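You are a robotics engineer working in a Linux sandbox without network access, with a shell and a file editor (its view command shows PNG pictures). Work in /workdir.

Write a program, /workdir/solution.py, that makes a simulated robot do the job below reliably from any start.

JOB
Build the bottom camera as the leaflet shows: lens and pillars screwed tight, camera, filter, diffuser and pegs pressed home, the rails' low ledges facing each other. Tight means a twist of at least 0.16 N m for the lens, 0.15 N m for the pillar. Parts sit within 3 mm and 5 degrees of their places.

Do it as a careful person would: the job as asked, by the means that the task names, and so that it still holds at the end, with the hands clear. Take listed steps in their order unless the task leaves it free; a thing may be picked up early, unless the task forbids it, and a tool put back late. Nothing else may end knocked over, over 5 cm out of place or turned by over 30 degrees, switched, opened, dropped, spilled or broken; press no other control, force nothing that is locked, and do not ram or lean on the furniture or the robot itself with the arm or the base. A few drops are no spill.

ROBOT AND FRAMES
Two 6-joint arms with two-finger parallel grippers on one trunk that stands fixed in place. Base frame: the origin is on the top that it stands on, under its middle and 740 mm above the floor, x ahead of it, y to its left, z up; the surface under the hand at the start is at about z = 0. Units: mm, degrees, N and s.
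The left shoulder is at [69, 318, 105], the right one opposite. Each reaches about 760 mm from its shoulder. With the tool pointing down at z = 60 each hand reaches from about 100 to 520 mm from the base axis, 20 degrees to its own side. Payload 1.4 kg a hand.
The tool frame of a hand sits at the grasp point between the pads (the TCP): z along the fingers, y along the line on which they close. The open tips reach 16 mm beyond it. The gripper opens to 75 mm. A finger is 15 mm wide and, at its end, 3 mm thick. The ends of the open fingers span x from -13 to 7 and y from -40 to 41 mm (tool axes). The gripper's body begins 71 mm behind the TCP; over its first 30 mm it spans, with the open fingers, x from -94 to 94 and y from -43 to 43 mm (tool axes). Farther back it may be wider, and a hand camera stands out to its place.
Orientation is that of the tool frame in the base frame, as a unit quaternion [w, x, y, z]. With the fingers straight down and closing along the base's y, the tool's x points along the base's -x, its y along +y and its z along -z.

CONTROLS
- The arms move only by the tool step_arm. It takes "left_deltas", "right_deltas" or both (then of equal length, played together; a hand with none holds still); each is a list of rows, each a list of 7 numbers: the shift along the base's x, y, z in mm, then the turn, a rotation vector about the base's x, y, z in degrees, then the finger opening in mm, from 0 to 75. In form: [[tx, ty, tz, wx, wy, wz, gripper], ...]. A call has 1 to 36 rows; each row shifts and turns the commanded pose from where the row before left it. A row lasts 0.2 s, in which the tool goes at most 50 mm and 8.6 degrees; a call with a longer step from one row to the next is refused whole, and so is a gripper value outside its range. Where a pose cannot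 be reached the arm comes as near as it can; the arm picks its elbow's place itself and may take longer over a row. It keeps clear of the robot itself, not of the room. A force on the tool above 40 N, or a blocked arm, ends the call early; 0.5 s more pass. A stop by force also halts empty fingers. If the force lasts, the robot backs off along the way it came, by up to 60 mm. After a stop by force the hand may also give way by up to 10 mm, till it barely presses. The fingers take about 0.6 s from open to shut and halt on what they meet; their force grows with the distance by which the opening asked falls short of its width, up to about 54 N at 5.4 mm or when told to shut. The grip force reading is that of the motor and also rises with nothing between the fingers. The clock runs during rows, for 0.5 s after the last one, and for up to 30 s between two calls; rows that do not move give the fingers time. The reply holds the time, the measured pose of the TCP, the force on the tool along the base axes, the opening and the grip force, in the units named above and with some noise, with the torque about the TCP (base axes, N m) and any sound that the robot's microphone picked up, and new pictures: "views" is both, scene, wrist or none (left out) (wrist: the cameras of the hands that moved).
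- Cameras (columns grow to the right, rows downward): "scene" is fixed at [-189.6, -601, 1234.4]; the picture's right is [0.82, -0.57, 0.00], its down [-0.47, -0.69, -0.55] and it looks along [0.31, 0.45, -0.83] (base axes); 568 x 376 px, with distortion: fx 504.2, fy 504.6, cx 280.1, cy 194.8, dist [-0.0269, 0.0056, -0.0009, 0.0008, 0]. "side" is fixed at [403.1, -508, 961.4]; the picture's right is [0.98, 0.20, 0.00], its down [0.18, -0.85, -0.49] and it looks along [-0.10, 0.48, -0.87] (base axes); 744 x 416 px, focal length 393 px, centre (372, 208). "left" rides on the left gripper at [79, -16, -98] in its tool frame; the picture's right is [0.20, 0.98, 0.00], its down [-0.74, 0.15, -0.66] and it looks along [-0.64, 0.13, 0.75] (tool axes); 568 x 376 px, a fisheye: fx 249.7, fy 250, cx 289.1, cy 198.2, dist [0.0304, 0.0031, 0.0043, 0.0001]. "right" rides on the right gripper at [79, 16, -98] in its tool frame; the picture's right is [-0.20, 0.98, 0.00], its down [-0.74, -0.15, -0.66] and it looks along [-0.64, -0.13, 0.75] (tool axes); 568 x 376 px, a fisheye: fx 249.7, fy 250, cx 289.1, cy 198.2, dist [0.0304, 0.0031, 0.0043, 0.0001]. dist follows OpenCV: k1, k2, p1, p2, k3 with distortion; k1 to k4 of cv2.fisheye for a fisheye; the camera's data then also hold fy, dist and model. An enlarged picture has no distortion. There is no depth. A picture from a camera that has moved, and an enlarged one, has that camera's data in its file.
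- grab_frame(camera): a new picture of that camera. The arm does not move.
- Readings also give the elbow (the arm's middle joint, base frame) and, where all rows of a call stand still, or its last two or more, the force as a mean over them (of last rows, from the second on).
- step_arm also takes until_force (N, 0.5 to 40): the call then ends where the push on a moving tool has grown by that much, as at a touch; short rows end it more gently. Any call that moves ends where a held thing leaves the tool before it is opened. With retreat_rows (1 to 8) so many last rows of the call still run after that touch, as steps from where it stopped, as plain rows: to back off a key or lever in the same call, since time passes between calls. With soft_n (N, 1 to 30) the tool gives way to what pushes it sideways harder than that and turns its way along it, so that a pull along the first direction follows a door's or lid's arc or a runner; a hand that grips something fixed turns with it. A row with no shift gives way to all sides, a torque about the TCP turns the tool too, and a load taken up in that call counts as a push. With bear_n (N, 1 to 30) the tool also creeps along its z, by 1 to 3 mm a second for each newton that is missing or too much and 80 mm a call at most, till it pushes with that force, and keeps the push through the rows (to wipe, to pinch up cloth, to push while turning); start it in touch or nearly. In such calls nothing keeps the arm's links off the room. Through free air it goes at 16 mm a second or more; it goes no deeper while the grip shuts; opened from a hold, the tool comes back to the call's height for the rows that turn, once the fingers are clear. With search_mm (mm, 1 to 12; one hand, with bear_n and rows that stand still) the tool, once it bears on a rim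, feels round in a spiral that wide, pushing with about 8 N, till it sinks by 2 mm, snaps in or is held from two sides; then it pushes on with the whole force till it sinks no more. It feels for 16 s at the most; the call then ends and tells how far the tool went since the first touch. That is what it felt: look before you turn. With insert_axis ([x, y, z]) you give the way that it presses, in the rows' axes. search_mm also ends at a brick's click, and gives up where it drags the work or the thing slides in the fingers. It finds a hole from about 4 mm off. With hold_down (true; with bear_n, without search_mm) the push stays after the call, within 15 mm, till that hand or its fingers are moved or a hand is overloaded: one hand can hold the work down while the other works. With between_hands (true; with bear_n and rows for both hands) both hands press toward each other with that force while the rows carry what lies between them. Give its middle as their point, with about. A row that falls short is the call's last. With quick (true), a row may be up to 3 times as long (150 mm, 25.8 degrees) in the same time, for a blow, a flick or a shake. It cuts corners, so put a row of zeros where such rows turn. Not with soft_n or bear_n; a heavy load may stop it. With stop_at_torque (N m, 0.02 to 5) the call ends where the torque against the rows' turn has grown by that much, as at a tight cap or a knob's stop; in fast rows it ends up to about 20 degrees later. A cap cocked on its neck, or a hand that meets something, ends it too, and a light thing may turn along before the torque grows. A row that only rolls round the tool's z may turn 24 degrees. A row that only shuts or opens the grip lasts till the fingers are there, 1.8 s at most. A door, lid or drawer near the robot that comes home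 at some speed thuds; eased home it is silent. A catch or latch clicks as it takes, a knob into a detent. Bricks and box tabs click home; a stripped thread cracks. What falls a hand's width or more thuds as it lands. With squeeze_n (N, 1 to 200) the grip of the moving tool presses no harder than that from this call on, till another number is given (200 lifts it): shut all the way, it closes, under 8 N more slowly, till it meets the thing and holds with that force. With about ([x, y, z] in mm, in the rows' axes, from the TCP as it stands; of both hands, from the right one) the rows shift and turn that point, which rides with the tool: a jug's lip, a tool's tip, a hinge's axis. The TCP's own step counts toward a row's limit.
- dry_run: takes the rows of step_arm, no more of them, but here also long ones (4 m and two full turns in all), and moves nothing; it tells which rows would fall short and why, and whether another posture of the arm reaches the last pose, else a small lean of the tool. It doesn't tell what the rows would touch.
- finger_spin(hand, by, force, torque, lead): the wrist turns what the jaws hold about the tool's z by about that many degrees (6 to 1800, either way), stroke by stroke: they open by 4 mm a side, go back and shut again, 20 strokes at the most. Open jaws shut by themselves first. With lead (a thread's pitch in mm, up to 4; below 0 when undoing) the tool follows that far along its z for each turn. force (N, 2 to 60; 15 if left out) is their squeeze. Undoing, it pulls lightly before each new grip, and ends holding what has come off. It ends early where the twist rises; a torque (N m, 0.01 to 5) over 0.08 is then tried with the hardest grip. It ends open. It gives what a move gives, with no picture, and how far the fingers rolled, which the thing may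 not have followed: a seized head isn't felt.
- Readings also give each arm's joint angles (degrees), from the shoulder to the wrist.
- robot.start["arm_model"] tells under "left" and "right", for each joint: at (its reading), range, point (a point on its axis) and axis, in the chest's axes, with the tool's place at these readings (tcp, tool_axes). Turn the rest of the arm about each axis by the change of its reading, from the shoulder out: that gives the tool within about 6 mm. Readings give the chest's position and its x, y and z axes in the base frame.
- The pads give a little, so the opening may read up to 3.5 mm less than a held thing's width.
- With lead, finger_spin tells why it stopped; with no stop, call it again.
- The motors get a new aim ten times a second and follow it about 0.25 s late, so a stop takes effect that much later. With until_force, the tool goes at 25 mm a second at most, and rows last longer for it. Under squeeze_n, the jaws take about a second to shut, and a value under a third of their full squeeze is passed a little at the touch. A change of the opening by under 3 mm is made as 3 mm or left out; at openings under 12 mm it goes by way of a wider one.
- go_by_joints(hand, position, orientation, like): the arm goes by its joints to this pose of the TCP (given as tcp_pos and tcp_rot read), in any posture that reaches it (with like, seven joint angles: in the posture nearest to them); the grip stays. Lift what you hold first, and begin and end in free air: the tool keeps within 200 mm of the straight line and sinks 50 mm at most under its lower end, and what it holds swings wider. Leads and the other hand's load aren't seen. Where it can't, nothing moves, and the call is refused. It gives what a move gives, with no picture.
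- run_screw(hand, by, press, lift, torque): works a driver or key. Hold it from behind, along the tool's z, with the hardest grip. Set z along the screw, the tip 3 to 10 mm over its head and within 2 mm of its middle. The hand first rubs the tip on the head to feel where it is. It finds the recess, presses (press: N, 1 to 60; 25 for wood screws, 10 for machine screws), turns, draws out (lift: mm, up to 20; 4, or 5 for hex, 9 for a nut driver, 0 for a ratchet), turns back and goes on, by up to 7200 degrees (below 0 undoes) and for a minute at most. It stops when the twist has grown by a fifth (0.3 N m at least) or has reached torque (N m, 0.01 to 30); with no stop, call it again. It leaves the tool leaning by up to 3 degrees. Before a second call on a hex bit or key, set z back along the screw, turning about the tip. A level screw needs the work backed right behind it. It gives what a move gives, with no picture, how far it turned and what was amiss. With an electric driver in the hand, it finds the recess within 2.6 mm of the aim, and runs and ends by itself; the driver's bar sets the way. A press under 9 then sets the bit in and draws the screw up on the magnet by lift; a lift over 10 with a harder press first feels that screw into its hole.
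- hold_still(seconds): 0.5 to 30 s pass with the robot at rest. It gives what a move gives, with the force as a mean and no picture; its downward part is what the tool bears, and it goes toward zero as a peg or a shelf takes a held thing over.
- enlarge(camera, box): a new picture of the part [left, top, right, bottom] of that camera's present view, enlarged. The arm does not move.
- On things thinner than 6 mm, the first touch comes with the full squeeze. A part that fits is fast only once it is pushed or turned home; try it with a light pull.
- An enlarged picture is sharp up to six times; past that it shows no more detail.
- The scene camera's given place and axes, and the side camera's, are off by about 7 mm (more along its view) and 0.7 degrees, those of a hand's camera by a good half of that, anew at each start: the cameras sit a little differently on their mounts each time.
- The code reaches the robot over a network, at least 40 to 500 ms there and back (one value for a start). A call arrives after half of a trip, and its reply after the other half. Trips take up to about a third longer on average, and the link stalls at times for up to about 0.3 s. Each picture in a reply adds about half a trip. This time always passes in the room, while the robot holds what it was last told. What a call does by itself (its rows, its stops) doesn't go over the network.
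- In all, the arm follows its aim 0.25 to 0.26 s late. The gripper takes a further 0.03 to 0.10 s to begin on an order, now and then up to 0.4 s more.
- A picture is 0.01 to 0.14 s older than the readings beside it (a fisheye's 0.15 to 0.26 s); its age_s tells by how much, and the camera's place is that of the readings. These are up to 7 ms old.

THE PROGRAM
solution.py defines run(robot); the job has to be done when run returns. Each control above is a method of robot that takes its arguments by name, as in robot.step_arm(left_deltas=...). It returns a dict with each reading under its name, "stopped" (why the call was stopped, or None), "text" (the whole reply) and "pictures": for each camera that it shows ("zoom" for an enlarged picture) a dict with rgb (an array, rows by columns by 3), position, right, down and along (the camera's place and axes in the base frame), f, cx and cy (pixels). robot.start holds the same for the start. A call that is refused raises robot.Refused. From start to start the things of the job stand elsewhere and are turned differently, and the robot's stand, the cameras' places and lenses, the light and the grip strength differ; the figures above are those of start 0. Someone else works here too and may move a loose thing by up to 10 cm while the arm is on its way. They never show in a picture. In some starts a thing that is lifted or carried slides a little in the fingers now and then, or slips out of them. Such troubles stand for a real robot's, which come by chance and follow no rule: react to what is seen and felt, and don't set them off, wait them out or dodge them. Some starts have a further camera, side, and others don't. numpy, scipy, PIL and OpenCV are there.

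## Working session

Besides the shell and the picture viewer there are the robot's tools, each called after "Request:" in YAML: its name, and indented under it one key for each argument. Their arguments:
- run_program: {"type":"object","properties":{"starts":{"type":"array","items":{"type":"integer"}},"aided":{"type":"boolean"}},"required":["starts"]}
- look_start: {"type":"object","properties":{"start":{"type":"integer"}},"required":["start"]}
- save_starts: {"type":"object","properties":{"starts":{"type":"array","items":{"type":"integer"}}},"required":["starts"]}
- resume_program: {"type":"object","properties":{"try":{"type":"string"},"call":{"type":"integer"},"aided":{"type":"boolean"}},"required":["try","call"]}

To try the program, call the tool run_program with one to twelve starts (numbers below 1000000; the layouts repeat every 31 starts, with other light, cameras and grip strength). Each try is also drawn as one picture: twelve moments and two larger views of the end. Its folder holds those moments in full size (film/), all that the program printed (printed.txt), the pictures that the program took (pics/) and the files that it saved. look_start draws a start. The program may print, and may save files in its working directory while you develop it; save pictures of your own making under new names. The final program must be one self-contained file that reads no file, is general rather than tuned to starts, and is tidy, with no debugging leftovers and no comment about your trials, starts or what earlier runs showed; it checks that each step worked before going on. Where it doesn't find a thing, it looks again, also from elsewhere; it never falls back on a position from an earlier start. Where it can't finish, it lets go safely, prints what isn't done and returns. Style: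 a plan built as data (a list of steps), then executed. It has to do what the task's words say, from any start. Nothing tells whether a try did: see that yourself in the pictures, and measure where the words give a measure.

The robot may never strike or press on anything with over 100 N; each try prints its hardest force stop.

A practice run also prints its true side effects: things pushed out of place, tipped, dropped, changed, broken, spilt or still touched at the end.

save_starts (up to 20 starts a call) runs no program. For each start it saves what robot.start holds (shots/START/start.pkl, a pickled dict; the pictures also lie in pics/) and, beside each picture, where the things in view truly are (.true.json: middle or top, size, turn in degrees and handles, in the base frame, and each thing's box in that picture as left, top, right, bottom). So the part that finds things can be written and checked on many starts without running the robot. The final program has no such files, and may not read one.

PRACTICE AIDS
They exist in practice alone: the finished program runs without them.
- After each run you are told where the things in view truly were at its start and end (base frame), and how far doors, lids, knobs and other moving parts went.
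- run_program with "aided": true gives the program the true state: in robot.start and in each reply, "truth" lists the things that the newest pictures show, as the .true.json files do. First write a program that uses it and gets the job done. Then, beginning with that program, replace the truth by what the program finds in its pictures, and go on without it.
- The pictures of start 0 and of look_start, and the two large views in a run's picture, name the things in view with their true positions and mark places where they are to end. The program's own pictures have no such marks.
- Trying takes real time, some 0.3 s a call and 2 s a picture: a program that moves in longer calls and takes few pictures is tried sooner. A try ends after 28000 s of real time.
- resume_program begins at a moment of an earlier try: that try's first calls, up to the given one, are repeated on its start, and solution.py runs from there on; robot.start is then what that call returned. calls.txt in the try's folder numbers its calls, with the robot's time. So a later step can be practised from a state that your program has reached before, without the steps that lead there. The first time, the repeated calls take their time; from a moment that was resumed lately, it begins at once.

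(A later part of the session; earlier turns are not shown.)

Request:
run_program:
  starts: [0,4,8,10,12,13,14,15,33,34,37,40]
  aided: true

```text
start 0: the program crashed; ended at 48 s after 24 calls; force stops 0; side effects: none; picture: runs/037_start0/film.png
truly, at the start (base frame, mm): camera base middle [321.0, 129.0, 13.0], turned -90.0 degrees; carrier plate middle [341.0, -121.0, 22.0], turned -67.0 degrees; ring light middle [210.0, -368.0, 14.0], turned 118.0 degrees; board rail middle [193.0, 178.0, 8.0], turned -90.0 degrees; board rail middle [459.0, 91.0, 8.0], turned -78.0 degrees; camera middle [274.0, 295.0, 23.0], turned 29.0 degrees; lens middle [226.0, 567.0, 17.0], turned 123.0 degrees; lens filter middle [264.0, 483.0, 6.0], turned 12.0 degrees; pillar middle [265.0, 375.0, 13.0], turned 160.0 degrees; pillar middle [360.0, 367.0, 13.0], turned 99.0 degrees; pillar middle [73.0, 484.0, 13.0], turned -133.0 degrees; pillar middle [442.0, 599.0, 13.0], turned 156.0 degrees; diffuser ring middle [559.0, -111.0, 8.0], turned -87.0 degrees; brass peg middle [447.0, 499.0, 40.0], turned -82.0 degrees; brass peg middle [454.0, 450.0, 40.0], turned -82.0 degrees; brass peg middle [461.0, 400.0, 40.0], turned -82.0 degrees
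truly, at the end (base frame, mm): camera base middle [321.0, 129.0, 13.0], turned -90.0 degrees; carrier plate middle [341.0, -121.0, 22.0], turned -67.0 degrees; ring light middle [210.0, -368.0, 14.0], turned 118.0 degrees; board rail middle [193.0, 178.0, 8.0], turned -90.0 degrees; board rail middle [459.0, 91.0, 8.0], turned -78.0 degrees; camera middle [274.0, 295.0, 23.0], turned 29.0 degrees; lens middle [226.0, 567.0, 17.0], turned 123.0 degrees; lens filter middle [264.0, 483.0, 6.0], turned 12.0 degrees; pillar middle [265.0, 375.0, 13.0], turned 160.0 degrees; pillar middle [360.0, 367.0, 13.0], turned 99.0 degrees; pillar middle [73.0, 484.0, 13.0], turned -133.0 degrees; pillar middle [442.0, 599.0, 13.0], turned 156.0 degrees; diffuser ring middle [559.0, -111.0, 8.0], turned -87.0 degrees; brass peg middle [447.0, 499.0, 40.0], turned -82.0 degrees; brass peg middle [454.0, 450.0, 40.0], turned -82.0 degrees; brass peg middle [461.0, 400.0, 40.0], turned -82.0 degrees
Traceback (most recent call last):
  File "solution.py", line 3, in run
    def run(robot): go(robot,wall=6500,troubles=8)
                    ~~^^^^^^^^^^^^^^^^^^^^^^^^^^^^
  File "/workdir/dev/dbg.py", line 112, in go
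    try: main.run(R)
         ~~~~~~~~^^^
  File "/workdir/dev/main.py", line 2113, in run
    survey(cell, STOCK)
    ~~~~~~^^^^^^^^^^^^^
  File "/workdir/dev/dbg.py", line 101, in survey
    try: sv0(cell,stock)
         ~~~^^^^^^^^^^^^
  File "/workdir/dev/main.py", line 1692, in survey
    calibrate_on_base(cell)
    ~~~~~~~~~~~~~~~~~^^^^^^
  File "/workdir/dev/main.py", line 1675, in calibrate_on_base
    first, base = find_base(cell)
                  ~~~~~~~~~^^^^^^
  File "/workdir/dev/main.py", line 1667, in find_base
    if cell.observe(arm, arm.picture(base.outline()), base, least_quality=0.55):
       ~~~~~~~~~~~~^^^^^^^^^^^^^^^^^^^^^^^^^^^^^^^^^^^^^^^^^^^^^^^^^^^^^^^^^^^^
  File "/workdir/dev/dbg.py", line 48, in observe
    cv2.imwrite('ov/%04d.jpg'%R.n,overlay(s,arm,view,view.seen),[1,85])
                                  ~~~~~~~^^^^^^^^^^^^^^^^^^^^^^
  File "/workdir/dev/dbg.py", line 36, in overlay
    if len(X) and not isinstance(part.shape,Fingers): X=X[~cell.hidden(arm,X,part)]
                                                           ~~~~~~~~~~~^^^^^^^^^^^^
  File "/workdir/dev/main.py", line 1174, in hidden
    if part not in without and behind.any():
       ^^^^^^^^^^^^^^^^^^^
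TypeError: argument of type 'Part' is not iterable

start 4: the program crashed; ended at 59 s after 29 calls; force stops 0; side effects: none; picture: runs/037_start4/film.png
truly, at the start (base frame, mm): camera base middle [364.0, -287.0, 13.0], turned 80.0 degrees; carrier plate middle [359.0, -493.0, 22.0], turned -174.0 degrees; ring light middle [78.0, -494.0, 14.0], turned -111.0 degrees; board rail middle [478.0, -172.0, 8.0], turned -89.0 degrees; board rail middle [473.0, -360.0, 8.0], turned -90.0 degrees; camera middle [301.0, -100.0, 23.0], turned 52.0 degrees; lens middle [568.0, 83.0, 17.0], turned -40.0 degrees; pillar middle [458.0, 243.0, 13.0], turned 93.0 degrees; pillar middle [106.0, -33.0, 13.0], turned -88.0 degrees; pillar middle [381.0, 142.0, 13.0], turned -56.0 degrees; pillar middle [121.0, 125.0, 13.0], turned -99.0 degrees; diffuser ring middle [127.0, -677.0, 8.0], turned 61.0 degrees; brass peg middle [386.0, 17.0, 40.0], turned -92.0 degrees; brass peg middle [384.0, -33.0, 40.0], turned -92.0 degrees; brass peg middle [383.0, -83.0, 40.0], turned -92.0 degrees; brass peg middle [381.0, -133.0, 40.0], turned -92.0 degrees
truly, at the end (base frame, mm): camera base middle [364.0, -287.0, 13.0], turned 80.0 degrees; carrier plate middle [359.0, -493.0, 22.0], turned -174.0 degrees; ring light middle [78.0, -494.0, 14.0], turned -111.0 degrees; board rail middle [478.0, -172.0, 8.0], turned -89.0 degrees; board rail middle [473.0, -360.0, 8.0], turned -90.0 degrees; camera middle [301.0, -100.0, 23.0], turned 52.0 degrees; lens middle [568.0, 83.0, 17.0], turned -40.0 degrees; lens filter middle [249.0, 26.0, 6.0], turned -148.0 degrees; pillar middle [458.0, 243.0, 13.0], turned 93.0 degrees; pillar middle [106.0, -33.0,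 13.0], turned -88.0 degrees; pillar middle [381.0, 142.0, 13.0], turned -56.0 degrees; pillar middle [121.0, 125.0, 13.0], turned -99.0 degrees; diffuser ring middle [127.0, -677.0, 8.0], turned 61.0 degrees; brass peg middle [386.0, 17.0, 40.0], turned -92.0 degrees; brass peg middle [384.0, -33.0, 40.0], turned -92.0 degrees; brass peg middle [383.0, -83.0, 40.0], turned -92.0 degrees
Traceback (most recent call last):
  File "solution.py", line 3, in run
    def run(robot): go(robot,wall=6500,troubles=8)
                    ~~^^^^^^^^^^^^^^^^^^^^^^^^^^^^
  File "/workdir/dev/dbg.py", line 112, in go
    try: main.run(R)
         ~~~~~~~~^^^
  File "/workdir/dev/main.py", line 2113, in run
    survey(cell, STOCK)
    ~~~~~~^^^^^^^^^^^^^
  File "/workdir/dev/dbg.py", line 101, in survey
    try: sv0(cell,stock)
         ~~~^^^^^^^^^^^^
  File "/workdir/dev/main.py", line 1692, in survey
    calibrate_on_base(cell)
    ~~~~~~~~~~~~~~~~~^^^^^^
  File "/workdir/dev/main.py", line 1675, in calibrate_on_base
    first, base = find_base(cell)
                  ~~~~~~~~~^^^^^^
  File "/workdir/dev/main.py", line 1667, in find_base
    if cell.observe(arm, arm.picture(base.outline()), base, least_quality=0.55):
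       ~~~~~~~~~~~~^^^^^^^^^^^^^^^^^^^^^^^^^^^^^^^^^^^^^^^^^^^^^^^^^^^^^^^^^^^^
  File "/workdir/dev/dbg.py", line 48, in observe
    cv2.imwrite('ov/%04d.jpg'%R.n,overlay(s,arm,view,view.seen),[1,85])
                                  ~~~~~~~^^^^^^^^^^^^^^^^^^^^^^
  File "/workdir/dev/dbg.py", line 36, in overlay
    if len(X) and not isinstance(part.shape,Fingers): X=X[~cell.hidden(arm,X,part)]
                                                           ~~~~~~~~~~~^^^^^^^^^^^^
  File "/workdir/dev/main.py", line 1174, in hidden
    if part not in without and behind.any():
       ^^^^^^^^^^^^^^^^^^^
TypeError: argument of type 'Part' is not iterable

start 8: the program crashed; ended at 51 s after 25 calls; force stops 0; side effects: none; picture: runs/037_start8/film.png
truly, at the start (base frame, mm): camera base middle [299.0, -149.0, 13.0], turned -92.0 degrees; carrier plate middle [247.0, -382.0, 22.0], turned 57.0 degrees; ring light middle [249.0, -566.0, 14.0], turned -165.0 degrees; board rail middle [326.0, -14.0, 8.0], turned 174.0 degrees; board rail middle [405.0, -358.0, 8.0], turned 93.0 degrees; camera middle [87.0, 91.0, 23.0], turned 118.0 degrees; lens middle [201.0, 172.0, 17.0], turned 11.0 degrees; lens filter middle [449.0, -74.0, 6.0], turned -113.0 degrees; pillar middle [328.0, 359.0, 13.0], turned -96.0 degrees; pillar middle [554.0, 243.0, 13.0], turned 9.0 degrees; pillar middle [350.0, 170.0, 13.0], turned -48.0 degrees; pillar middle [608.0, 142.0, 13.0], turned -141.0 degrees; diffuser ring middle [537.0, -471.0, 8.0], turned 82.0 degrees; brass peg middle [443.0, 206.0, 40.0], turned -90.0 degrees; brass peg middle [443.0, 156.0, 40.0], turned -90.0 degrees; brass peg middle [443.0, 106.0, 40.0], turned -90.0 degrees
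truly, at the end (base frame, mm): camera base middle [299.0, -149.0, 13.0], turned -92.0 degrees; carrier plate middle [247.0, -382.0, 22.0], turned 57.0 degrees; ring light middle [249.0, -566.0, 14.0], turned -165.0 degrees; board rail middle [326.0, -14.0, 8.0], turned 174.0 degrees; board rail middle [405.0, -358.0, 8.0], turned 93.0 degrees; camera middle [87.0, 91.0, 23.0], turned 118.0 degrees; lens middle [201.0, 172.0, 17.0], turned 11.0 degrees; lens filter middle [449.0, -74.0, 6.0], turned -113.0 degrees; pillar middle [328.0, 359.0, 13.0], turned -96.0 degrees; pillar middle [554.0, 243.0, 13.0], turned 9.0 degrees; pillar middle [350.0, 170.0, 13.0], turned -48.0 degrees; pillar middle [608.0, 142.0, 13.0], turned -141.0 degrees; diffuser ring middle [537.0, -471.0, 8.0], turned 82.0 degrees; brass peg middle [443.0, 206.0, 40.0], turned -90.0 degrees; brass peg middle [443.0, 156.0, 40.0], turned -90.0 degrees; brass peg middle [443.0, 106.0, 40.0], turned -90.0 degrees
Traceback (most recent call last):
  File "solution.py", line 3, in run
    def run(robot): go(robot,wall=6500,troubles=8)
                    ~~^^^^^^^^^^^^^^^^^^^^^^^^^^^^
  File "/workdir/dev/dbg.py", line 112, in go
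    try: main.run(R)
         ~~~~~~~~^^^
  File "/workdir/dev/main.py", line 2113, in run
    survey(cell, STOCK)
    ~~~~~~^^^^^^^^^^^^^
  File "/workdir/dev/dbg.py", line 101, in survey
    try: sv0(cell,stock)
         ~~~^^^^^^^^^^^^
  File "/workdir/dev/main.py", line 1692, in survey
    calibrate_on_base(cell)
    ~~~~~~~~~~~~~~~~~^^^^^^
  File "/workdir/dev/main.py", line 1675, in calibrate_on_base
    first, base = find_base(cell)
                  ~~~~~~~~~^^^^^^
  File "/workdir/dev/main.py", line 1667, in find_base
    if cell.observe(arm, arm.picture(base.outline()), base, least_quality=0.55):
       ~~~~~~~~~~~~^^^^^^^^^^^^^^^^^^^^^^^^^^^^^^^^^^^^^^^^^^^^^^^^^^^^^^^^^^^^
  File "/workdir/dev/dbg.py", line 48, in observe
    cv2.imwrite('ov/%04d.jpg'%R.n,overlay(s,arm,view,view.seen),[1,85])
                                  ~~~~~~~^^^^^^^^^^^^^^^^^^^^^^
  File "/workdir/dev/dbg.py", line 36, in overlay
    if len(X) and not isinstance(part.shape,Fingers): X=X[~cell.hidden(arm,X,part)]
                                                           ~~~~~~~~~~~^^^^^^^^^^^^
  File "/workdir/dev/main.py", line 1174, in hidden
    if part not in without and behind.any():
       ^^^^^^^^^^^^^^^^^^^
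TypeError: argument of type 'Part' is not iterable

start 10: the program crashed; ended at 61 s after 27 calls; force stops 0; side effects: none; picture: runs/037_start10/film.png
truly, at the start (base frame, mm): camera base middle [323.0, -266.0, 13.0], turned -87.0 degrees; carrier plate middle [169.0, -475.0, 16.0], turned -107.0 degrees; ring light middle [287.0, -701.0, 14.0], turned -164.0 degrees; board rail middle [434.0, -277.0, 8.0], turned -83.0 degrees; board rail middle [434.0, -461.0, 8.0], turned 105.0 degrees; camera middle [275.0, -107.0, 23.0], turned -118.0 degrees; lens middle [255.0, 216.0, 17.0], turned -162.0 degrees; lens filter middle [405.0, 210.0, 6.0], turned -107.0 degrees; pillar middle [180.0, -140.0, 13.0], turned -23.0 degrees; pillar middle [535.0, 19.0, 13.0], turned -98.0 degrees; pillar middle [247.0, 33.0, 13.0], turned -147.0 degrees; pillar middle [116.0, -10.0, 13.0], turned 59.0 degrees; diffuser ring middle [520.0, -672.0, 8.0], turned -106.0 degrees; brass peg middle [435.0, 114.0, 40.0], turned -95.0 degrees; brass peg middle [430.0, 64.0, 40.0], turned -95.0 degrees; brass peg middle [426.0, 14.0, 40.0], turned -95.0 degrees
truly, at the end (base frame, mm): camera base middle [323.0, -266.0, 13.0], turned -87.0 degrees; carrier plate middle [169.0, -475.0, 16.0], turned -107.0 degrees; ring light middle [287.0, -701.0, 14.0], turned -164.0 degrees; board rail middle [434.0, -277.0, 8.0], turned -83.0 degrees; board rail middle [434.0, -461.0, 8.0], turned 105.0 degrees; camera middle [275.0, -107.0, 23.0], turned -118.0 degrees; lens middle [255.0, 216.0, 17.0], turned -162.0 degrees; lens filter middle [405.0, 210.0, 6.0], turned -107.0 degrees; pillar middle [180.0, -140.0, 13.0], turned -23.0 degrees; pillar middle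 [535.0, 19.0, 13.0], turned -98.0 degrees; pillar middle [247.0, 33.0, 13.0], turned -147.0 degrees; pillar middle [116.0, -10.0, 13.0], turned 59.0 degrees; diffuser ring middle [520.0, -672.0, 8.0], turned -106.0 degrees; brass peg middle [435.0, 114.0, 40.0], turned -95.0 degrees; brass peg middle [430.0, 64.0, 40.0], turned -95.0 degrees; brass peg middle [426.0, 14.0, 40.0], turned -95.0 degrees
Traceback (most recent call last):
  File "solution.py", line 3, in run
    def run(robot): go(robot,wall=6500,troubles=8)
                    ~~^^^^^^^^^^^^^^^^^^^^^^^^^^^^
  File "/workdir/dev/dbg.py", line 112, in go
    try: main.run(R)
         ~~~~~~~~^^^
  File "/workdir/dev/main.py", line 2113, in run
    survey(cell, STOCK)
    ~~~~~~^^^^^^^^^^^^^
  File "/workdir/dev/dbg.py", line 101, in survey
    try: sv0(cell,stock)
         ~~~^^^^^^^^^^^^
  File "/workdir/dev/main.py", line 1692, in survey
    calibrate_on_base(cell)
    ~~~~~~~~~~~~~~~~~^^^^^^
  File "/workdir/dev/main.py", line 1675, in calibrate_on_base
    first, base = find_base(cell)
                  ~~~~~~~~~^^^^^^
  File "/workdir/dev/main.py", line 1667, in find_base
    if cell.observe(arm, arm.picture(base.outline()), base, least_quality=0.55):
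       ~~~~~~~~~~~~^^^^^^^^^^^^^^^^^^^^^^^^^^^^^^^^^^^^^^^^^^^^^^^^^^^^^^^^^^^^
  File "/workdir/dev/dbg.py", line 48, in observe
    cv2.imwrite('ov/%04d.jpg'%R.n,overlay(s,arm,view,view.seen),[1,85])
                                  ~~~~~~~^^^^^^^^^^^^^^^^^^^^^^
  File "/workdir/dev/dbg.py", line 36, in overlay
    if len(X) and not isinstance(part.shape,Fingers): X=X[~cell.hidden(arm,X,part)]
                                                           ~~~~~~~~~~~^^^^^^^^^^^^
  File "/workdir/dev/main.py", line 1174, in hidden
    if part not in without and behind.any():
       ^^^^^^^^^^^^^^^^^^^
TypeError: argument of type 'Part' is not iterable

start 12: the program crashed; ended at 89 s after 37 calls; force stops 0; side effects: none; picture: runs/037_start12/film.png
truly, at the start (base frame, mm): camera base middle [190.0, -51.0, 13.0], turned 175.0 degrees; carrier plate middle [391.0, -282.0, 22.0], turned 164.0 degrees; ring light middle [180.0, -474.0, 14.0], turned -125.0 degrees; board rail middle [340.0, 58.0, 8.0], turned 79.0 degrees; board rail middle [468.0, -140.0, 8.0], turned -81.0 degrees; camera middle [203.0, -214.0, 23.0], turned 125.0 degrees; lens middle [209.0, 88.0, 17.0], turned -65.0 degrees; lens filter middle [324.0, 295.0, 6.0], turned 101.0 degrees; pillar middle [559.0, 244.0, 13.0], turned -124.0 degrees; pillar middle [322.0, -155.0, 13.0], turned -7.0 degrees; pillar middle [205.0, 338.0, 13.0], turned -64.0 degrees; pillar middle [264.0, 182.0, 13.0], turned -18.0 degrees; diffuser ring middle [535.0, -452.0, 8.0], turned -45.0 degrees; brass peg middle [442.0, 265.0, 40.0], turned -87.0 degrees; brass peg middle [444.0, 215.0, 40.0], turned -87.0 degrees; brass peg middle [446.0, 165.0, 40.0], turned -87.0 degrees
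truly, at the end (base frame, mm): camera base middle [190.0, -51.0, 13.0], turned 175.0 degrees; carrier plate middle [391.0, -282.0, 22.0], turned 164.0 degrees; ring light middle [180.0, -474.0, 14.0], turned -125.0 degrees; board rail middle [340.0, 58.0, 8.0], turned 79.0 degrees; board rail middle [468.0, -140.0, 8.0], turned -81.0 degrees; camera middle [203.0, -214.0, 23.0], turned 125.0 degrees; lens middle [209.0, 88.0, 17.0], turned -65.0 degrees; lens filter middle [324.0, 295.0, 6.0], turned 101.0 degrees; pillar middle [559.0, 244.0, 13.0], turned -124.0 degrees; pillar middle [322.0, -155.0, 13.0], turned -7.0 degrees; pillar middle [205.0, 338.0, 13.0], turned -64.0 degrees; pillar middle [264.0, 182.0, 13.0], turned -18.0 degrees; diffuser ring middle [535.0, -452.0, 8.0], turned -45.0 degrees; brass peg middle [442.0, 265.0, 40.0], turned -87.0 degrees; brass peg middle [444.0, 215.0, 40.0], turned -87.0 degrees; brass peg middle [446.0, 165.0, 40.0], turned -87.0 degrees
Traceback (most recent call last):
  File "solution.py", line 3, in run
    def run(robot): go(robot,wall=6500,troubles=8)
                    ~~^^^^^^^^^^^^^^^^^^^^^^^^^^^^
  File "/workdir/dev/dbg.py", line 112, in go
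    try: main.run(R)
         ~~~~~~~~^^^
  File "/workdir/dev/main.py", line 2113, in run
    survey(cell, STOCK)
    ~~~~~~^^^^^^^^^^^^^
  File "/workdir/dev/dbg.py", line 101, in survey
    try: sv0(cell,stock)
         ~~~^^^^^^^^^^^^
  File "/workdir/dev/main.py", line 1692, in survey
    calibrate_on_base(cell)
    ~~~~~~~~~~~~~~~~~^^^^^^
  File "/workdir/dev/main.py", line 1675, in calibrate_on_base
    first, base = find_base(cell)
                  ~~~~~~~~~^^^^^^
  File "/workdir/dev/main.py", line 1667, in find_base
    if cell.observe(arm, arm.picture(base.outline()), base, least_quality=0.55):
       ~~~~~~~~~~~~^^^^^^^^^^^^^^^^^^^^^^^^^^^^^^^^^^^^^^^^^^^^^^^^^^^^^^^^^^^^
  File "/workdir/dev/dbg.py", line 48, in observe
    cv2.imwrite('ov/%04d.jpg'%R.n,overlay(s,arm,view,view.seen),[1,85])
                                  ~~~~~~~^^^^^^^^^^^^^^^^^^^^^^
  File "/workdir/dev/dbg.py", line 36, in overlay
    if len(X) and not isinstance(part.shape,Fingers): X=X[~cell.hidden(arm,X,part)]
                                                           ~~~~~~~~~~~^^^^^^^^^^^^
  File "/workdir/dev/main.py", line 1174, in hidden
    if part not in without and behind.any():
       ^^^^^^^^^^^^^^^^^^^
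TypeError: argument of type 'Part' is not iterable

start 13: the program crashed; ended at 82 s after 37 calls; force stops 0; side effects: none; picture: runs/037_start13/film.png
truly, at the start (base frame, mm): camera base middle [258.0, -215.0, 13.0], turned -63.0 degrees; carrier plate middle [132.0, -494.0, 17.0], turned 146.0 degrees; ring light middle [545.0, -564.0, 14.0], turned -89.0 degrees; board rail middle [411.0, -361.0, 8.0], turned 173.0 degrees; board rail middle [480.0, -155.0, 8.0], turned -92.0 degrees; camera middle [344.0, 251.0, 23.0], turned -26.0 degrees; lens middle [104.0, -4.0, 17.0], turned 163.0 degrees; lens filter middle [374.0, -46.0, 6.0], turned 172.0 degrees; pillar middle [422.0, -130.0, 13.0], turned -128.0 degrees; pillar middle [566.0, 42.0, 13.0], turned 133.0 degrees; pillar middle [376.0, 56.0, 13.0], turned -104.0 degrees; pillar middle [272.0, -31.0, 13.0], turned 13.0 degrees; diffuser ring middle [304.0, -680.0, 8.0], turned -171.0 degrees; brass peg middle [449.0, 115.0, 40.0], turned -88.0 degrees; brass peg middle [450.0, 65.0, 40.0], turned -88.0 degrees; brass peg middle [452.0, 15.0, 40.0], turned -88.0 degrees
truly, at the end (base frame, mm): camera base middle [258.0, -215.0, 13.0], turned -63.0 degrees; carrier plate middle [132.0, -494.0, 17.0], turned 146.0 degrees; ring light middle [545.0, -564.0, 14.0], turned -89.0 degrees; board rail middle [411.0, -361.0, 8.0], turned 173.0 degrees; board rail middle [480.0, -155.0, 8.0], turned -92.0 degrees; camera middle [344.0, 251.0, 23.0], turned -26.0 degrees; lens middle [104.0, -4.0, 17.0], turned 163.0 degrees; lens filter middle [374.0, -46.0, 6.0], turned 172.0 degrees; pillar middle [422.0, -130.0, 13.0], turned -128.0 degrees; pillar middle [566.0,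 42.0, 13.0], turned 133.0 degrees; pillar middle [376.0, 56.0, 13.0], turned -104.0 degrees; pillar middle [272.0, -31.0, 13.0], turned 13.0 degrees; diffuser ring middle [304.0, -680.0, 8.0], turned -171.0 degrees; brass peg middle [449.0, 115.0, 40.0], turned -88.0 degrees; brass peg middle [450.0, 65.0, 40.0], turned -88.0 degrees; brass peg middle [452.0, 15.0, 40.0], turned -88.0 degrees
Traceback (most recent call last):
  File "solution.py", line 3, in run
    def run(robot): go(robot,wall=6500,troubles=8)
                    ~~^^^^^^^^^^^^^^^^^^^^^^^^^^^^
  File "/workdir/dev/dbg.py", line 112, in go
    try: main.run(R)
         ~~~~~~~~^^^
  File "/workdir/dev/main.py", line 2113, in run
    survey(cell, STOCK)
    ~~~~~~^^^^^^^^^^^^^
  File "/workdir/dev/dbg.py", line 101, in survey
    try: sv0(cell,stock)
         ~~~^^^^^^^^^^^^
  File "/workdir/dev/main.py", line 1692, in survey
    calibrate_on_base(cell)
    ~~~~~~~~~~~~~~~~~^^^^^^
  File "/workdir/dev/main.py", line 1675, in calibrate_on_base
    first, base = find_base(cell)
                  ~~~~~~~~~^^^^^^
  File "/workdir/dev/main.py", line 1667, in find_base
    if cell.observe(arm, arm.picture(base.outline()), base, least_quality=0.55):
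       ~~~~~~~~~~~~^^^^^^^^^^^^^^^^^^^^^^^^^^^^^^^^^^^^^^^^^^^^^^^^^^^^^^^^^^^^
  File "/workdir/dev/dbg.py", line 48, in observe
    cv2.imwrite('ov/%04d.jpg'%R.n,overlay(s,arm,view,view.seen),[1,85])
                                  ~~~~~~~^^^^^^^^^^^^^^^^^^^^^^
  File "/workdir/dev/dbg.py", line 36, in overlay
    if len(X) and not isinstance(part.shape,Fingers): X=X[~cell.hidden(arm,X,part)]
                                                           ~~~~~~~~~~~^^^^^^^^^^^^
  File "/workdir/dev/main.py", line 1174, in hidden
    if part not in without and behind.any():
       ^^^^^^^^^^^^^^^^^^^
TypeError: argument of type 'Part' is not iterable

start 14: the program crashed; ended at 53 s after 23 calls; force stops 0; side effects: none; picture: runs/037_start14/film.png
truly, at the start (base frame, mm): camera base middle [371.0, -58.0, 13.0], turned -91.0 degrees; carrier plate middle [422.0, -344.0, 21.0], turned -101.0 degrees; ring light middle [129.0, -460.0, 14.0], turned 17.0 degrees; board rail middle [486.0, -18.0, 8.0], turned -82.0 degrees; board rail middle [493.0, -195.0, 8.0], turned -92.0 degrees; camera middle [220.0, -32.0, 23.0], turned -119.0 degrees; lens middle [162.0, 61.0, 17.0], turned -177.0 degrees; lens filter middle [335.0, 168.0, 6.0], turned -101.0 degrees; pillar middle [315.0, 326.0, 13.0], turned -10.0 degrees; pillar middle [333.0, 432.0, 13.0], turned -115.0 degrees; pillar middle [452.0, 431.0, 13.0], turned -63.0 degrees; pillar middle [224.0, 390.0, 13.0], turned -87.0 degrees; diffuser ring middle [510.0, -511.0, 8.0], turned -170.0 degrees; brass peg middle [432.0, 308.0, 40.0], turned -87.0 degrees; brass peg middle [434.0, 258.0, 40.0], turned -87.0 degrees; brass peg middle [437.0, 208.0, 40.0], turned -87.0 degrees
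truly, at the end (base frame, mm): camera base middle [371.0, -58.0, 13.0], turned -91.0 degrees; carrier plate middle [422.0, -344.0, 21.0], turned -101.0 degrees; ring light middle [129.0, -460.0, 14.0], turned 17.0 degrees; board rail middle [486.0, -18.0, 8.0], turned -82.0 degrees; board rail middle [493.0, -195.0, 8.0], turned -92.0 degrees; camera middle [220.0, -32.0, 23.0], turned -119.0 degrees; lens middle [162.0, 61.0, 17.0], turned -177.0 degrees; lens filter middle [335.0, 168.0, 6.0], turned -101.0 degrees; pillar middle [315.0, 326.0, 13.0], turned -10.0 degrees; pillar middle [333.0, 432.0, 13.0], turned -115.0 degrees; pillar middle [452.0, 431.0, 13.0], turned -63.0 degrees; pillar middle [224.0, 390.0, 13.0], turned -87.0 degrees; diffuser ring middle [510.0, -511.0, 8.0], turned -170.0 degrees; brass peg middle [432.0, 308.0, 40.0], turned -87.0 degrees; brass peg middle [434.0, 258.0, 40.0], turned -87.0 degrees; brass peg middle [437.0, 208.0, 40.0], turned -87.0 degrees
Traceback (most recent call last):
  File "solution.py", line 3, in run
    def run(robot): go(robot,wall=6500,troubles=8)
                    ~~^^^^^^^^^^^^^^^^^^^^^^^^^^^^
  File "/workdir/dev/dbg.py", line 112, in go
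    try: main.run(R)
         ~~~~~~~~^^^
  File "/workdir/dev/main.py", line 2113, in run
    survey(cell, STOCK)
    ~~~~~~^^^^^^^^^^^^^
  File "/workdir/dev/dbg.py", line 101, in survey
    try: sv0(cell,stock)
         ~~~^^^^^^^^^^^^
  File "/workdir/dev/main.py", line 1692, in survey
    calibrate_on_base(cell)
    ~~~~~~~~~~~~~~~~~^^^^^^
  File "/workdir/dev/main.py", line 1675, in calibrate_on_base
    first, base = find_base(cell)
                  ~~~~~~~~~^^^^^^
  File "/workdir/dev/main.py", line 1667, in find_base
    if cell.observe(arm, arm.picture(base.outline()), base, least_quality=0.55):
       ~~~~~~~~~~~~^^^^^^^^^^^^^^^^^^^^^^^^^^^^^^^^^^^^^^^^^^^^^^^^^^^^^^^^^^^^
  File "/workdir/dev/dbg.py", line 48, in observe
    cv2.imwrite('ov/%04d.jpg'%R.n,overlay(s,arm,view,view.seen),[1,85])
                                  ~~~~~~~^^^^^^^^^^^^^^^^^^^^^^
  File "/workdir/dev/dbg.py", line 36, in overlay
    if len(X) and not isinstance(part.shape,Fingers): X=X[~cell.hidden(arm,X,part)]
                                                           ~~~~~~~~~~~^^^^^^^^^^^^
  File "/workdir/dev/main.py", line 1174, in hidden
    if part not in without and behind.any():
       ^^^^^^^^^^^^^^^^^^^
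TypeError: argument of type 'Part' is not iterable

start 15: the program crashed; ended at 38 s after 20 calls; force stops 0; side effects: none; picture: runs/037_start15/film.png
truly, at the start (base frame, mm): camera base middle [334.0, 174.0, 13.0], turned -76.0 degrees; carrier plate middle [410.0, -170.0, 15.0], turned -165.0 degrees; ring light middle [273.0, -342.0, 14.0], turned 89.0 degrees; board rail middle [482.0, 250.0, 8.0], turned -105.0 degrees; board rail middle [480.0, 42.0, 8.0], turned -83.0 degrees; camera middle [296.0, 19.0, 23.0], turned 135.0 degrees; lens middle [204.0, 105.0, 17.0], turned 75.0 degrees; lens filter middle [494.0, 483.0, 6.0], turned -100.0 degrees; pillar middle [178.0, 215.0, 13.0], turned -179.0 degrees; pillar middle [312.0, 601.0, 13.0], turned -157.0 degrees; pillar middle [325.0, 451.0, 13.0], turned -102.0 degrees; pillar middle [134.0, 420.0, 13.0], turned -64.0 degrees; diffuser ring middle [499.0, -343.0, 8.0], turned -77.0 degrees; brass peg middle [425.0, 520.0, 40.0], turned -88.0 degrees; brass peg middle [427.0, 470.0, 40.0], turned -88.0 degrees; brass peg middle [429.0, 420.0, 40.0], turned -88.0 degrees
truly, at the end (base frame, mm): camera base middle [334.0, 174.0, 13.0], turned -76.0 degrees; carrier plate middle [410.0, -170.0, 15.0], turned -165.0 degrees; ring light middle [273.0, -342.0, 14.0], turned 89.0 degrees; board rail middle [482.0, 250.0, 8.0], turned -105.0 degrees; board rail middle [480.0, 42.0, 8.0], turned -83.0 degrees; camera middle [296.0, 19.0, 23.0], turned 135.0 degrees; lens middle [204.0, 105.0, 17.0], turned 75.0 degrees; lens filter middle [494.0, 483.0, 6.0], turned -100.0 degrees; pillar middle [178.0, 215.0, 13.0], turned -179.0 degrees; pillar middle [312.0, 601.0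, 13.0], turned -157.0 degrees; pillar middle [325.0, 451.0, 13.0], turned -102.0 degrees; pillar middle [134.0, 420.0, 13.0], turned -64.0 degrees; diffuser ring middle [499.0, -343.0, 8.0], turned -77.0 degrees; brass peg middle [425.0, 520.0, 40.0], turned -88.0 degrees; brass peg middle [427.0, 470.0, 40.0], turned -88.0 degrees; brass peg middle [429.0, 420.0, 40.0], turned -88.0 degrees
Traceback (most recent call last):
  File "solution.py", line 3, in run
    def run(robot): go(robot,wall=6500,troubles=8)
                    ~~^^^^^^^^^^^^^^^^^^^^^^^^^^^^
  File "/workdir/dev/dbg.py", line 112, in go
    try: main.run(R)
         ~~~~~~~~^^^
  File "/workdir/dev/main.py", line 2113, in run
    survey(cell, STOCK)
    ~~~~~~^^^^^^^^^^^^^
  File "/workdir/dev/dbg.py", line 101, in survey
    try: sv0(cell,stock)
         ~~~^^^^^^^^^^^^
  File "/workdir/dev/main.py", line 1692, in survey
    calibrate_on_base(cell)
    ~~~~~~~~~~~~~~~~~^^^^^^
  File "/workdir/dev/main.py", line 1675, in calibrate_on_base
    first, base = find_base(cell)
                  ~~~~~~~~~^^^^^^
  File "/workdir/dev/main.py", line 1667, in find_base
    if cell.observe(arm, arm.picture(base.outline()), base, least_quality=0.55):
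       ~~~~~~~~~~~~^^^^^^^^^^^^^^^^^^^^^^^^^^^^^^^^^^^^^^^^^^^^^^^^^^^^^^^^^^^^
  File "/workdir/dev/dbg.py", line 48, in observe
    cv2.imwrite('ov/%04d.jpg'%R.n,overlay(s,arm,view,view.seen),[1,85])
                                  ~~~~~~~^^^^^^^^^^^^^^^^^^^^^^
  File "/workdir/dev/dbg.py", line 36, in overlay
    if len(X) and not isinstance(part.shape,Fingers): X=X[~cell.hidden(arm,X,part)]
                                                           ~~~~~~~~~~~^^^^^^^^^^^^
  File "/workdir/dev/main.py", line 1174, in hidden
    if part not in without and behind.any():
       ^^^^^^^^^^^^^^^^^^^
TypeError: argument of type 'Part' is not iterable

start 33: the program crashed; ended at 37 s after 22 calls; force stops 0; side effects: none; picture: runs/037_start33/film.png
truly, at the start (base frame, mm): camera base middle [323.0, 250.0, 13.0], turned -90.0 degrees; carrier plate middle [186.0, -26.0, 19.0], turned -151.0 degrees; ring light middle [287.0, -234.0, 14.0], turned 59.0 degrees; board rail middle [434.0, 325.0, 8.0], turned 100.0 degrees; board rail middle [432.0, 60.0, 8.0], turned -90.0 degrees; camera middle [243.0, 449.0, 23.0], turned 46.0 degrees; lens middle [424.0, 706.0, 17.0], turned 47.0 degrees; lens filter middle [195.0, 309.0, 6.0], turned 134.0 degrees; pillar middle [141.0, 170.0, 13.0], turned 163.0 degrees; pillar middle [299.0, 709.0, 13.0], turned -131.0 degrees; pillar middle [267.0, 596.0, 13.0], turned -91.0 degrees; pillar middle [131.0, 484.0, 13.0], turned 56.0 degrees; diffuser ring middle [520.0, -119.0, 8.0], turned 99.0 degrees; brass peg middle [446.0, 607.0, 40.0], turned -130.0 degrees; brass peg middle [414.0, 569.0, 40.0], turned -130.0 degrees; brass peg middle [382.0, 531.0, 40.0], turned -130.0 degrees
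truly, at the end (base frame, mm): camera base middle [323.0, 250.0, 13.0], turned -90.0 degrees; carrier plate middle [186.0, -26.0, 19.0], turned -151.0 degrees; ring light middle [287.0, -234.0, 14.0], turned 59.0 degrees; board rail middle [434.0, 325.0, 8.0], turned 100.0 degrees; board rail middle [432.0, 60.0, 8.0], turned -90.0 degrees; camera middle [243.0, 449.0, 23.0], turned 46.0 degrees; lens middle [424.0, 706.0, 17.0], turned 47.0 degrees; lens filter middle [195.0, 309.0, 6.0], turned 134.0 degrees; pillar middle [141.0, 170.0, 13.0], turned 163.0 degrees; pillar middle [299.0, 709.0, 13.0], turned -131.0 degrees; pillar middle [267.0, 596.0, 13.0], turned -91.0 degrees; pillar middle [131.0, 484.0, 13.0], turned 56.0 degrees; diffuser ring middle [520.0, -119.0, 8.0], turned 99.0 degrees; brass peg middle [446.0, 607.0, 40.0], turned -130.0 degrees; brass peg middle [414.0, 569.0, 40.0], turned -130.0 degrees; brass peg middle [382.0, 531.0, 40.0], turned -130.0 degrees
Traceback (most recent call last):
  File "solution.py", line 3, in run
    def run(robot): go(robot,wall=6500,troubles=8)
                    ~~^^^^^^^^^^^^^^^^^^^^^^^^^^^^
  File "/workdir/dev/dbg.py", line 112, in go
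    try: main.run(R)
         ~~~~~~~~^^^
  File "/workdir/dev/main.py", line 2113, in run
    survey(cell, STOCK)
    ~~~~~~^^^^^^^^^^^^^
  File "/workdir/dev/dbg.py", line 101, in survey
    try: sv0(cell,stock)
         ~~~^^^^^^^^^^^^
  File "/workdir/dev/main.py", line 1692, in survey
    calibrate_on_base(cell)
    ~~~~~~~~~~~~~~~~~^^^^^^
  File "/workdir/dev/main.py", line 1675, in calibrate_on_base
    first, base = find_base(cell)
                  ~~~~~~~~~^^^^^^
  File "/workdir/dev/main.py", line 1667, in find_base
    if cell.observe(arm, arm.picture(base.outline()), base, least_quality=0.55):
       ~~~~~~~~~~~~^^^^^^^^^^^^^^^^^^^^^^^^^^^^^^^^^^^^^^^^^^^^^^^^^^^^^^^^^^^^
  File "/workdir/dev/dbg.py", line 48, in observe
    cv2.imwrite('ov/%04d.jpg'%R.n,overlay(s,arm,view,view.seen),[1,85])
                                  ~~~~~~~^^^^^^^^^^^^^^^^^^^^^^
  File "/workdir/dev/dbg.py", line 36, in overlay
    if len(X) and not isinstance(part.shape,Fingers): X=X[~cell.hidden(arm,X,part)]
                                                           ~~~~~~~~~~~^^^^^^^^^^^^
  File "/workdir/dev/main.py", line 1174, in hidden
    if part not in without and behind.any():
       ^^^^^^^^^^^^^^^^^^^
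TypeError: argument of type 'Part' is not iterable

start 34: the program crashed; ended at 41 s after 24 calls; force stops 0; side effects: none; picture: runs/037_start34/film.png
truly, at the start (base frame, mm): camera base middle [214.0, 118.0, 13.0], turned -156.0 degrees; carrier plate middle [387.0, -130.0, 21.0], turned 11.0 degrees; ring light middle [256.0, -357.0, 14.0], turned 60.0 degrees; board rail middle [496.0, 129.0, 8.0], turned -83.0 degrees; board rail middle [450.0, 63.0, 8.0], turned -89.0 degrees; camera middle [374.0, 5.0, 23.0], turned 75.0 degrees; lens middle [188.0, 453.0, 17.0], turned -133.0 degrees; lens filter middle [473.0, 558.0, 6.0], turned 52.0 degrees; pillar middle [252.0, 470.0, 13.0], turned 96.0 degrees; pillar middle [382.0, 115.0, 13.0], turned 65.0 degrees; pillar middle [285.0, 300.0, 13.0], turned -112.0 degrees; pillar middle [566.0, 435.0, 13.0], turned -171.0 degrees; diffuser ring middle [459.0, -342.0, 8.0], turned 90.0 degrees; brass peg middle [418.0, 447.0, 40.0], turned -98.0 degrees; brass peg middle [411.0, 398.0, 40.0], turned -98.0 degrees; brass peg middle [404.0, 348.0, 40.0], turned -98.0 degrees
truly, at the end (base frame, mm): camera base middle [214.0, 118.0, 13.0], turned -156.0 degrees; carrier plate middle [387.0, -130.0, 21.0], turned 11.0 degrees; ring light middle [256.0, -357.0, 14.0], turned 60.0 degrees; board rail middle [496.0, 129.0, 8.0], turned -83.0 degrees; board rail middle [450.0, 63.0, 8.0], turned -89.0 degrees; camera middle [374.0, 5.0, 23.0], turned 75.0 degrees; lens middle [188.0, 453.0, 17.0], turned -133.0 degrees; lens filter middle [473.0, 558.0, 6.0], turned 52.0 degrees; pillar middle [252.0, 470.0, 13.0], turned 96.0 degrees; pillar middle [382.0, 115.0, 13.0], turned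 65.0 degrees; pillar middle [285.0, 300.0, 13.0], turned -112.0 degrees; pillar middle [566.0, 435.0, 13.0], turned -171.0 degrees; diffuser ring middle [459.0, -342.0, 8.0], turned 90.0 degrees; brass peg middle [418.0, 447.0, 40.0], turned -98.0 degrees; brass peg middle [411.0, 398.0, 40.0], turned -98.0 degrees; brass peg middle [404.0, 348.0, 40.0], turned -98.0 degrees
Traceback (most recent call last):
  File "solution.py", line 3, in run
    def run(robot): go(robot,wall=6500,troubles=8)
                    ~~^^^^^^^^^^^^^^^^^^^^^^^^^^^^
  File "/workdir/dev/dbg.py", line 112, in go
    try: main.run(R)
         ~~~~~~~~^^^
  File "/workdir/dev/main.py", line 2113, in run
    survey(cell, STOCK)
    ~~~~~~^^^^^^^^^^^^^
  File "/workdir/dev/dbg.py", line 101, in survey
    try: sv0(cell,stock)
         ~~~^^^^^^^^^^^^
  File "/workdir/dev/main.py", line 1692, in survey
    calibrate_on_base(cell)
    ~~~~~~~~~~~~~~~~~^^^^^^
  File "/workdir/dev/main.py", line 1675, in calibrate_on_base
    first, base = find_base(cell)
                  ~~~~~~~~~^^^^^^
  File "/workdir/dev/main.py", line 1667, in find_base
    if cell.observe(arm, arm.picture(base.outline()), base, least_quality=0.55):
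       ~~~~~~~~~~~~^^^^^^^^^^^^^^^^^^^^^^^^^^^^^^^^^^^^^^^^^^^^^^^^^^^^^^^^^^^^
  File "/workdir/dev/dbg.py", line 48, in observe
    cv2.imwrite('ov/%04d.jpg'%R.n,overlay(s,arm,view,view.seen),[1,85])
                                  ~~~~~~~^^^^^^^^^^^^^^^^^^^^^^
  File "/workdir/dev/dbg.py", line 36, in overlay
    if len(X) and not isinstance(part.shape,Fingers): X=X[~cell.hidden(arm,X,part)]
                                                           ~~~~~~~~~~~^^^^^^^^^^^^
  File "/workdir/dev/main.py", line 1174, in hidden
    if part not in without and behind.any():
       ^^^^^^^^^^^^^^^^^^^
TypeError: argument of type 'Part' is not iterable

start 37: the program crashed; ended at 76 s after 35 calls; force stops 0; side effects: none; picture: runs/037_start37/film.png
truly, at the start (base frame, mm): camera base middle [371.0, -281.0, 13.0], turned 74.0 degrees; carrier plate middle [210.0, -515.0, 21.0], turned 159.0 degrees; ring light middle [233.0, -737.0, 14.0], turned -148.0 degrees; board rail middle [495.0, -64.0, 8.0], turned -100.0 degrees; board rail middle [145.0, -233.0, 8.0], turned 92.0 degrees; camera middle [110.0, -4.0, 23.0], turned 51.0 degrees; lens middle [488.0, 193.0, 17.0], turned 114.0 degrees; lens filter middle [198.0, -136.0, 6.0], turned 45.0 degrees; pillar middle [210.0, 36.0, 13.0], turned -98.0 degrees; pillar middle [589.0, 144.0, 13.0], turned -159.0 degrees; pillar middle [373.0, -95.0, 13.0], turned 142.0 degrees; pillar middle [419.0, 21.0, 13.0], turned 109.0 degrees; diffuser ring middle [603.0, -542.0, 8.0], turned -5.0 degrees; brass peg middle [327.0, 169.0, 40.0], turned -96.0 degrees; brass peg middle [321.0, 119.0, 40.0], turned -96.0 degrees; brass peg middle [316.0, 69.0, 40.0], turned -96.0 degrees
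truly, at the end (base frame, mm): camera base middle [371.0, -281.0, 13.0], turned 74.0 degrees; carrier plate middle [210.0, -515.0, 21.0], turned 159.0 degrees; ring light middle [233.0, -737.0, 14.0], turned -148.0 degrees; board rail middle [495.0, -64.0, 8.0], turned -100.0 degrees; board rail middle [145.0, -233.0, 8.0], turned 92.0 degrees; camera middle [110.0, -4.0, 23.0], turned 51.0 degrees; lens middle [488.0, 193.0, 17.0], turned 114.0 degrees; lens filter middle [198.0, -136.0, 6.0], turned 45.0 degrees; pillar middle [210.0, 36.0, 13.0], turned -98.0 degrees; pillar middle [589.0, 144.0, 13.0], turned -159.0 degrees; pillar middle [373.0, -95.0, 13.0], turned 142.0 degrees; pillar middle [419.0, 21.0, 13.0], turned 109.0 degrees; diffuser ring middle [603.0, -542.0, 8.0], turned -5.0 degrees; brass peg middle [327.0, 169.0, 40.0], turned -96.0 degrees; brass peg middle [321.0, 119.0, 40.0], turned -96.0 degrees; brass peg middle [316.0, 69.0, 40.0], turned -96.0 degrees
Traceback (most recent call last):
  File "solution.py", line 3, in run
    def run(robot): go(robot,wall=6500,troubles=8)
                    ~~^^^^^^^^^^^^^^^^^^^^^^^^^^^^
  File "/workdir/dev/dbg.py", line 112, in go
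    try: main.run(R)
         ~~~~~~~~^^^
  File "/workdir/dev/main.py", line 2113, in run
    survey(cell, STOCK)
    ~~~~~~^^^^^^^^^^^^^
  File "/workdir/dev/dbg.py", line 101, in survey
    try: sv0(cell,stock)
         ~~~^^^^^^^^^^^^
  File "/workdir/dev/main.py", line 1692, in survey
    calibrate_on_base(cell)
    ~~~~~~~~~~~~~~~~~^^^^^^
  File "/workdir/dev/main.py", line 1675, in calibrate_on_base
    first, base = find_base(cell)
                  ~~~~~~~~~^^^^^^
  File "/workdir/dev/main.py", line 1667, in find_base
    if cell.observe(arm, arm.picture(base.outline()), base, least_quality=0.55):
       ~~~~~~~~~~~~^^^^^^^^^^^^^^^^^^^^^^^^^^^^^^^^^^^^^^^^^^^^^^^^^^^^^^^^^^^^
  File "/workdir/dev/dbg.py", line 48, in observe
    cv2.imwrite('ov/%04d.jpg'%R.n,overlay(s,arm,view,view.seen),[1,85])
                                  ~~~~~~~^^^^^^^^^^^^^^^^^^^^^^
  File "/workdir/dev/dbg.py", line 36, in overlay
    if len(X) and not isinstance(part.shape,Fingers): X=X[~cell.hidden(arm,X,part)]
                                                           ~~~~~~~~~~~^^^^^^^^^^^^
  File "/workdir/dev/main.py", line 1174, in hidden
    if part not in without and behind.any():
       ^^^^^^^^^^^^^^^^^^^
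TypeError: argument of type 'Part' is not iterable

start 40: the program crashed; ended at 51 s after 25 calls; force stops 0; side effects: none; picture: runs/037_start40/film.png
truly, at the start (base frame, mm): camera base middle [239.0, -211.0, 13.0], turned 179.0 degrees; carrier plate middle [227.0, -416.0, 22.0], turned -86.0 degrees; ring light middle [349.0, -655.0, 14.0], turned 95.0 degrees; board rail middle [493.0, -68.0, 8.0], turned -90.0 degrees; board rail middle [425.0, -267.0, 8.0], turned -25.0 degrees; camera middle [190.0, 38.0, 23.0], turned 97.0 degrees; lens middle [406.0, -103.0, 17.0], turned 97.0 degrees; lens filter middle [81.0, 96.0, 6.0], turned -169.0 degrees; pillar middle [325.0, 16.0, 13.0], turned -148.0 degrees; pillar middle [317.0, 192.0, 13.0], turned 41.0 degrees; pillar middle [172.0, 249.0, 13.0], turned -126.0 degrees; pillar middle [530.0, 129.0, 13.0], turned -83.0 degrees; diffuser ring middle [393.0, -421.0, 8.0], turned 24.0 degrees; brass peg middle [438.0, 205.0, 40.0], turned -90.0 degrees; brass peg middle [438.0, 155.0, 40.0], turned -90.0 degrees; brass peg middle [438.0, 105.0, 40.0], turned -90.0 degrees
truly, at the end (base frame, mm): camera base middle [239.0, -211.0, 13.0], turned 179.0 degrees; carrier plate middle [227.0, -416.0, 22.0], turned -86.0 degrees; ring light middle [349.0, -655.0, 14.0], turned 95.0 degrees; board rail middle [493.0, -68.0, 8.0], turned -90.0 degrees; board rail middle [425.0, -267.0, 8.0], turned -25.0 degrees; camera middle [190.0, 38.0, 23.0], turned 97.0 degrees; lens middle [406.0, -103.0, 17.0], turned 97.0 degrees; lens filter middle [81.0, 96.0, 6.0], turned -169.0 degrees; pillar middle [325.0, 16.0, 13.0], turned -148.0 degrees; pillar middle [317.0, 192.0, 13.0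], turned 41.0 degrees; pillar middle [172.0, 249.0, 13.0], turned -126.0 degrees; pillar middle [530.0, 129.0, 13.0], turned -83.0 degrees; diffuser ring middle [393.0, -421.0, 8.0], turned 24.0 degrees; brass peg middle [438.0, 205.0, 40.0], turned -90.0 degrees; brass peg middle [438.0, 155.0, 40.0], turned -90.0 degrees; brass peg middle [438.0, 105.0, 40.0], turned -90.0 degrees
Traceback (most recent call last):
  File "solution.py", line 3, in run
    def run(robot): go(robot,wall=6500,troubles=8)
                    ~~^^^^^^^^^^^^^^^^^^^^^^^^^^^^
  File "/workdir/dev/dbg.py", line 112, in go
    try: main.run(R)
         ~~~~~~~~^^^
  File "/workdir/dev/main.py", line 2113, in run
    survey(cell, STOCK)
    ~~~~~~^^^^^^^^^^^^^
  File "/workdir/dev/dbg.py", line 101, in survey
    try: sv0(cell,stock)
         ~~~^^^^^^^^^^^^
  File "/workdir/dev/main.py", line 1692, in survey
    calibrate_on_base(cell)
    ~~~~~~~~~~~~~~~~~^^^^^^
  File "/workdir/dev/main.py", line 1675, in calibrate_on_base
    first, base = find_base(cell)
                  ~~~~~~~~~^^^^^^
  File "/workdir/dev/main.py", line 1667, in find_base
    if cell.observe(arm, arm.picture(base.outline()), base, least_quality=0.55):
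       ~~~~~~~~~~~~^^^^^^^^^^^^^^^^^^^^^^^^^^^^^^^^^^^^^^^^^^^^^^^^^^^^^^^^^^^^
  File "/workdir/dev/dbg.py", line 48, in observe
    cv2.imwrite('ov/%04d.jpg'%R.n,overlay(s,arm,view,view.seen),[1,85])
                                  ~~~~~~~^^^^^^^^^^^^^^^^^^^^^^
  File "/workdir/dev/dbg.py", line 36, in overlay
    if len(X) and not isinstance(part.shape,Fingers): X=X[~cell.hidden(arm,X,part)]
                                                           ~~~~~~~~~~~^^^^^^^^^^^^
  File "/workdir/dev/main.py", line 1174, in hidden
    if part not in without and behind.any():
       ^^^^^^^^^^^^^^^^^^^
TypeError: argument of type 'Part' is not iterable
```

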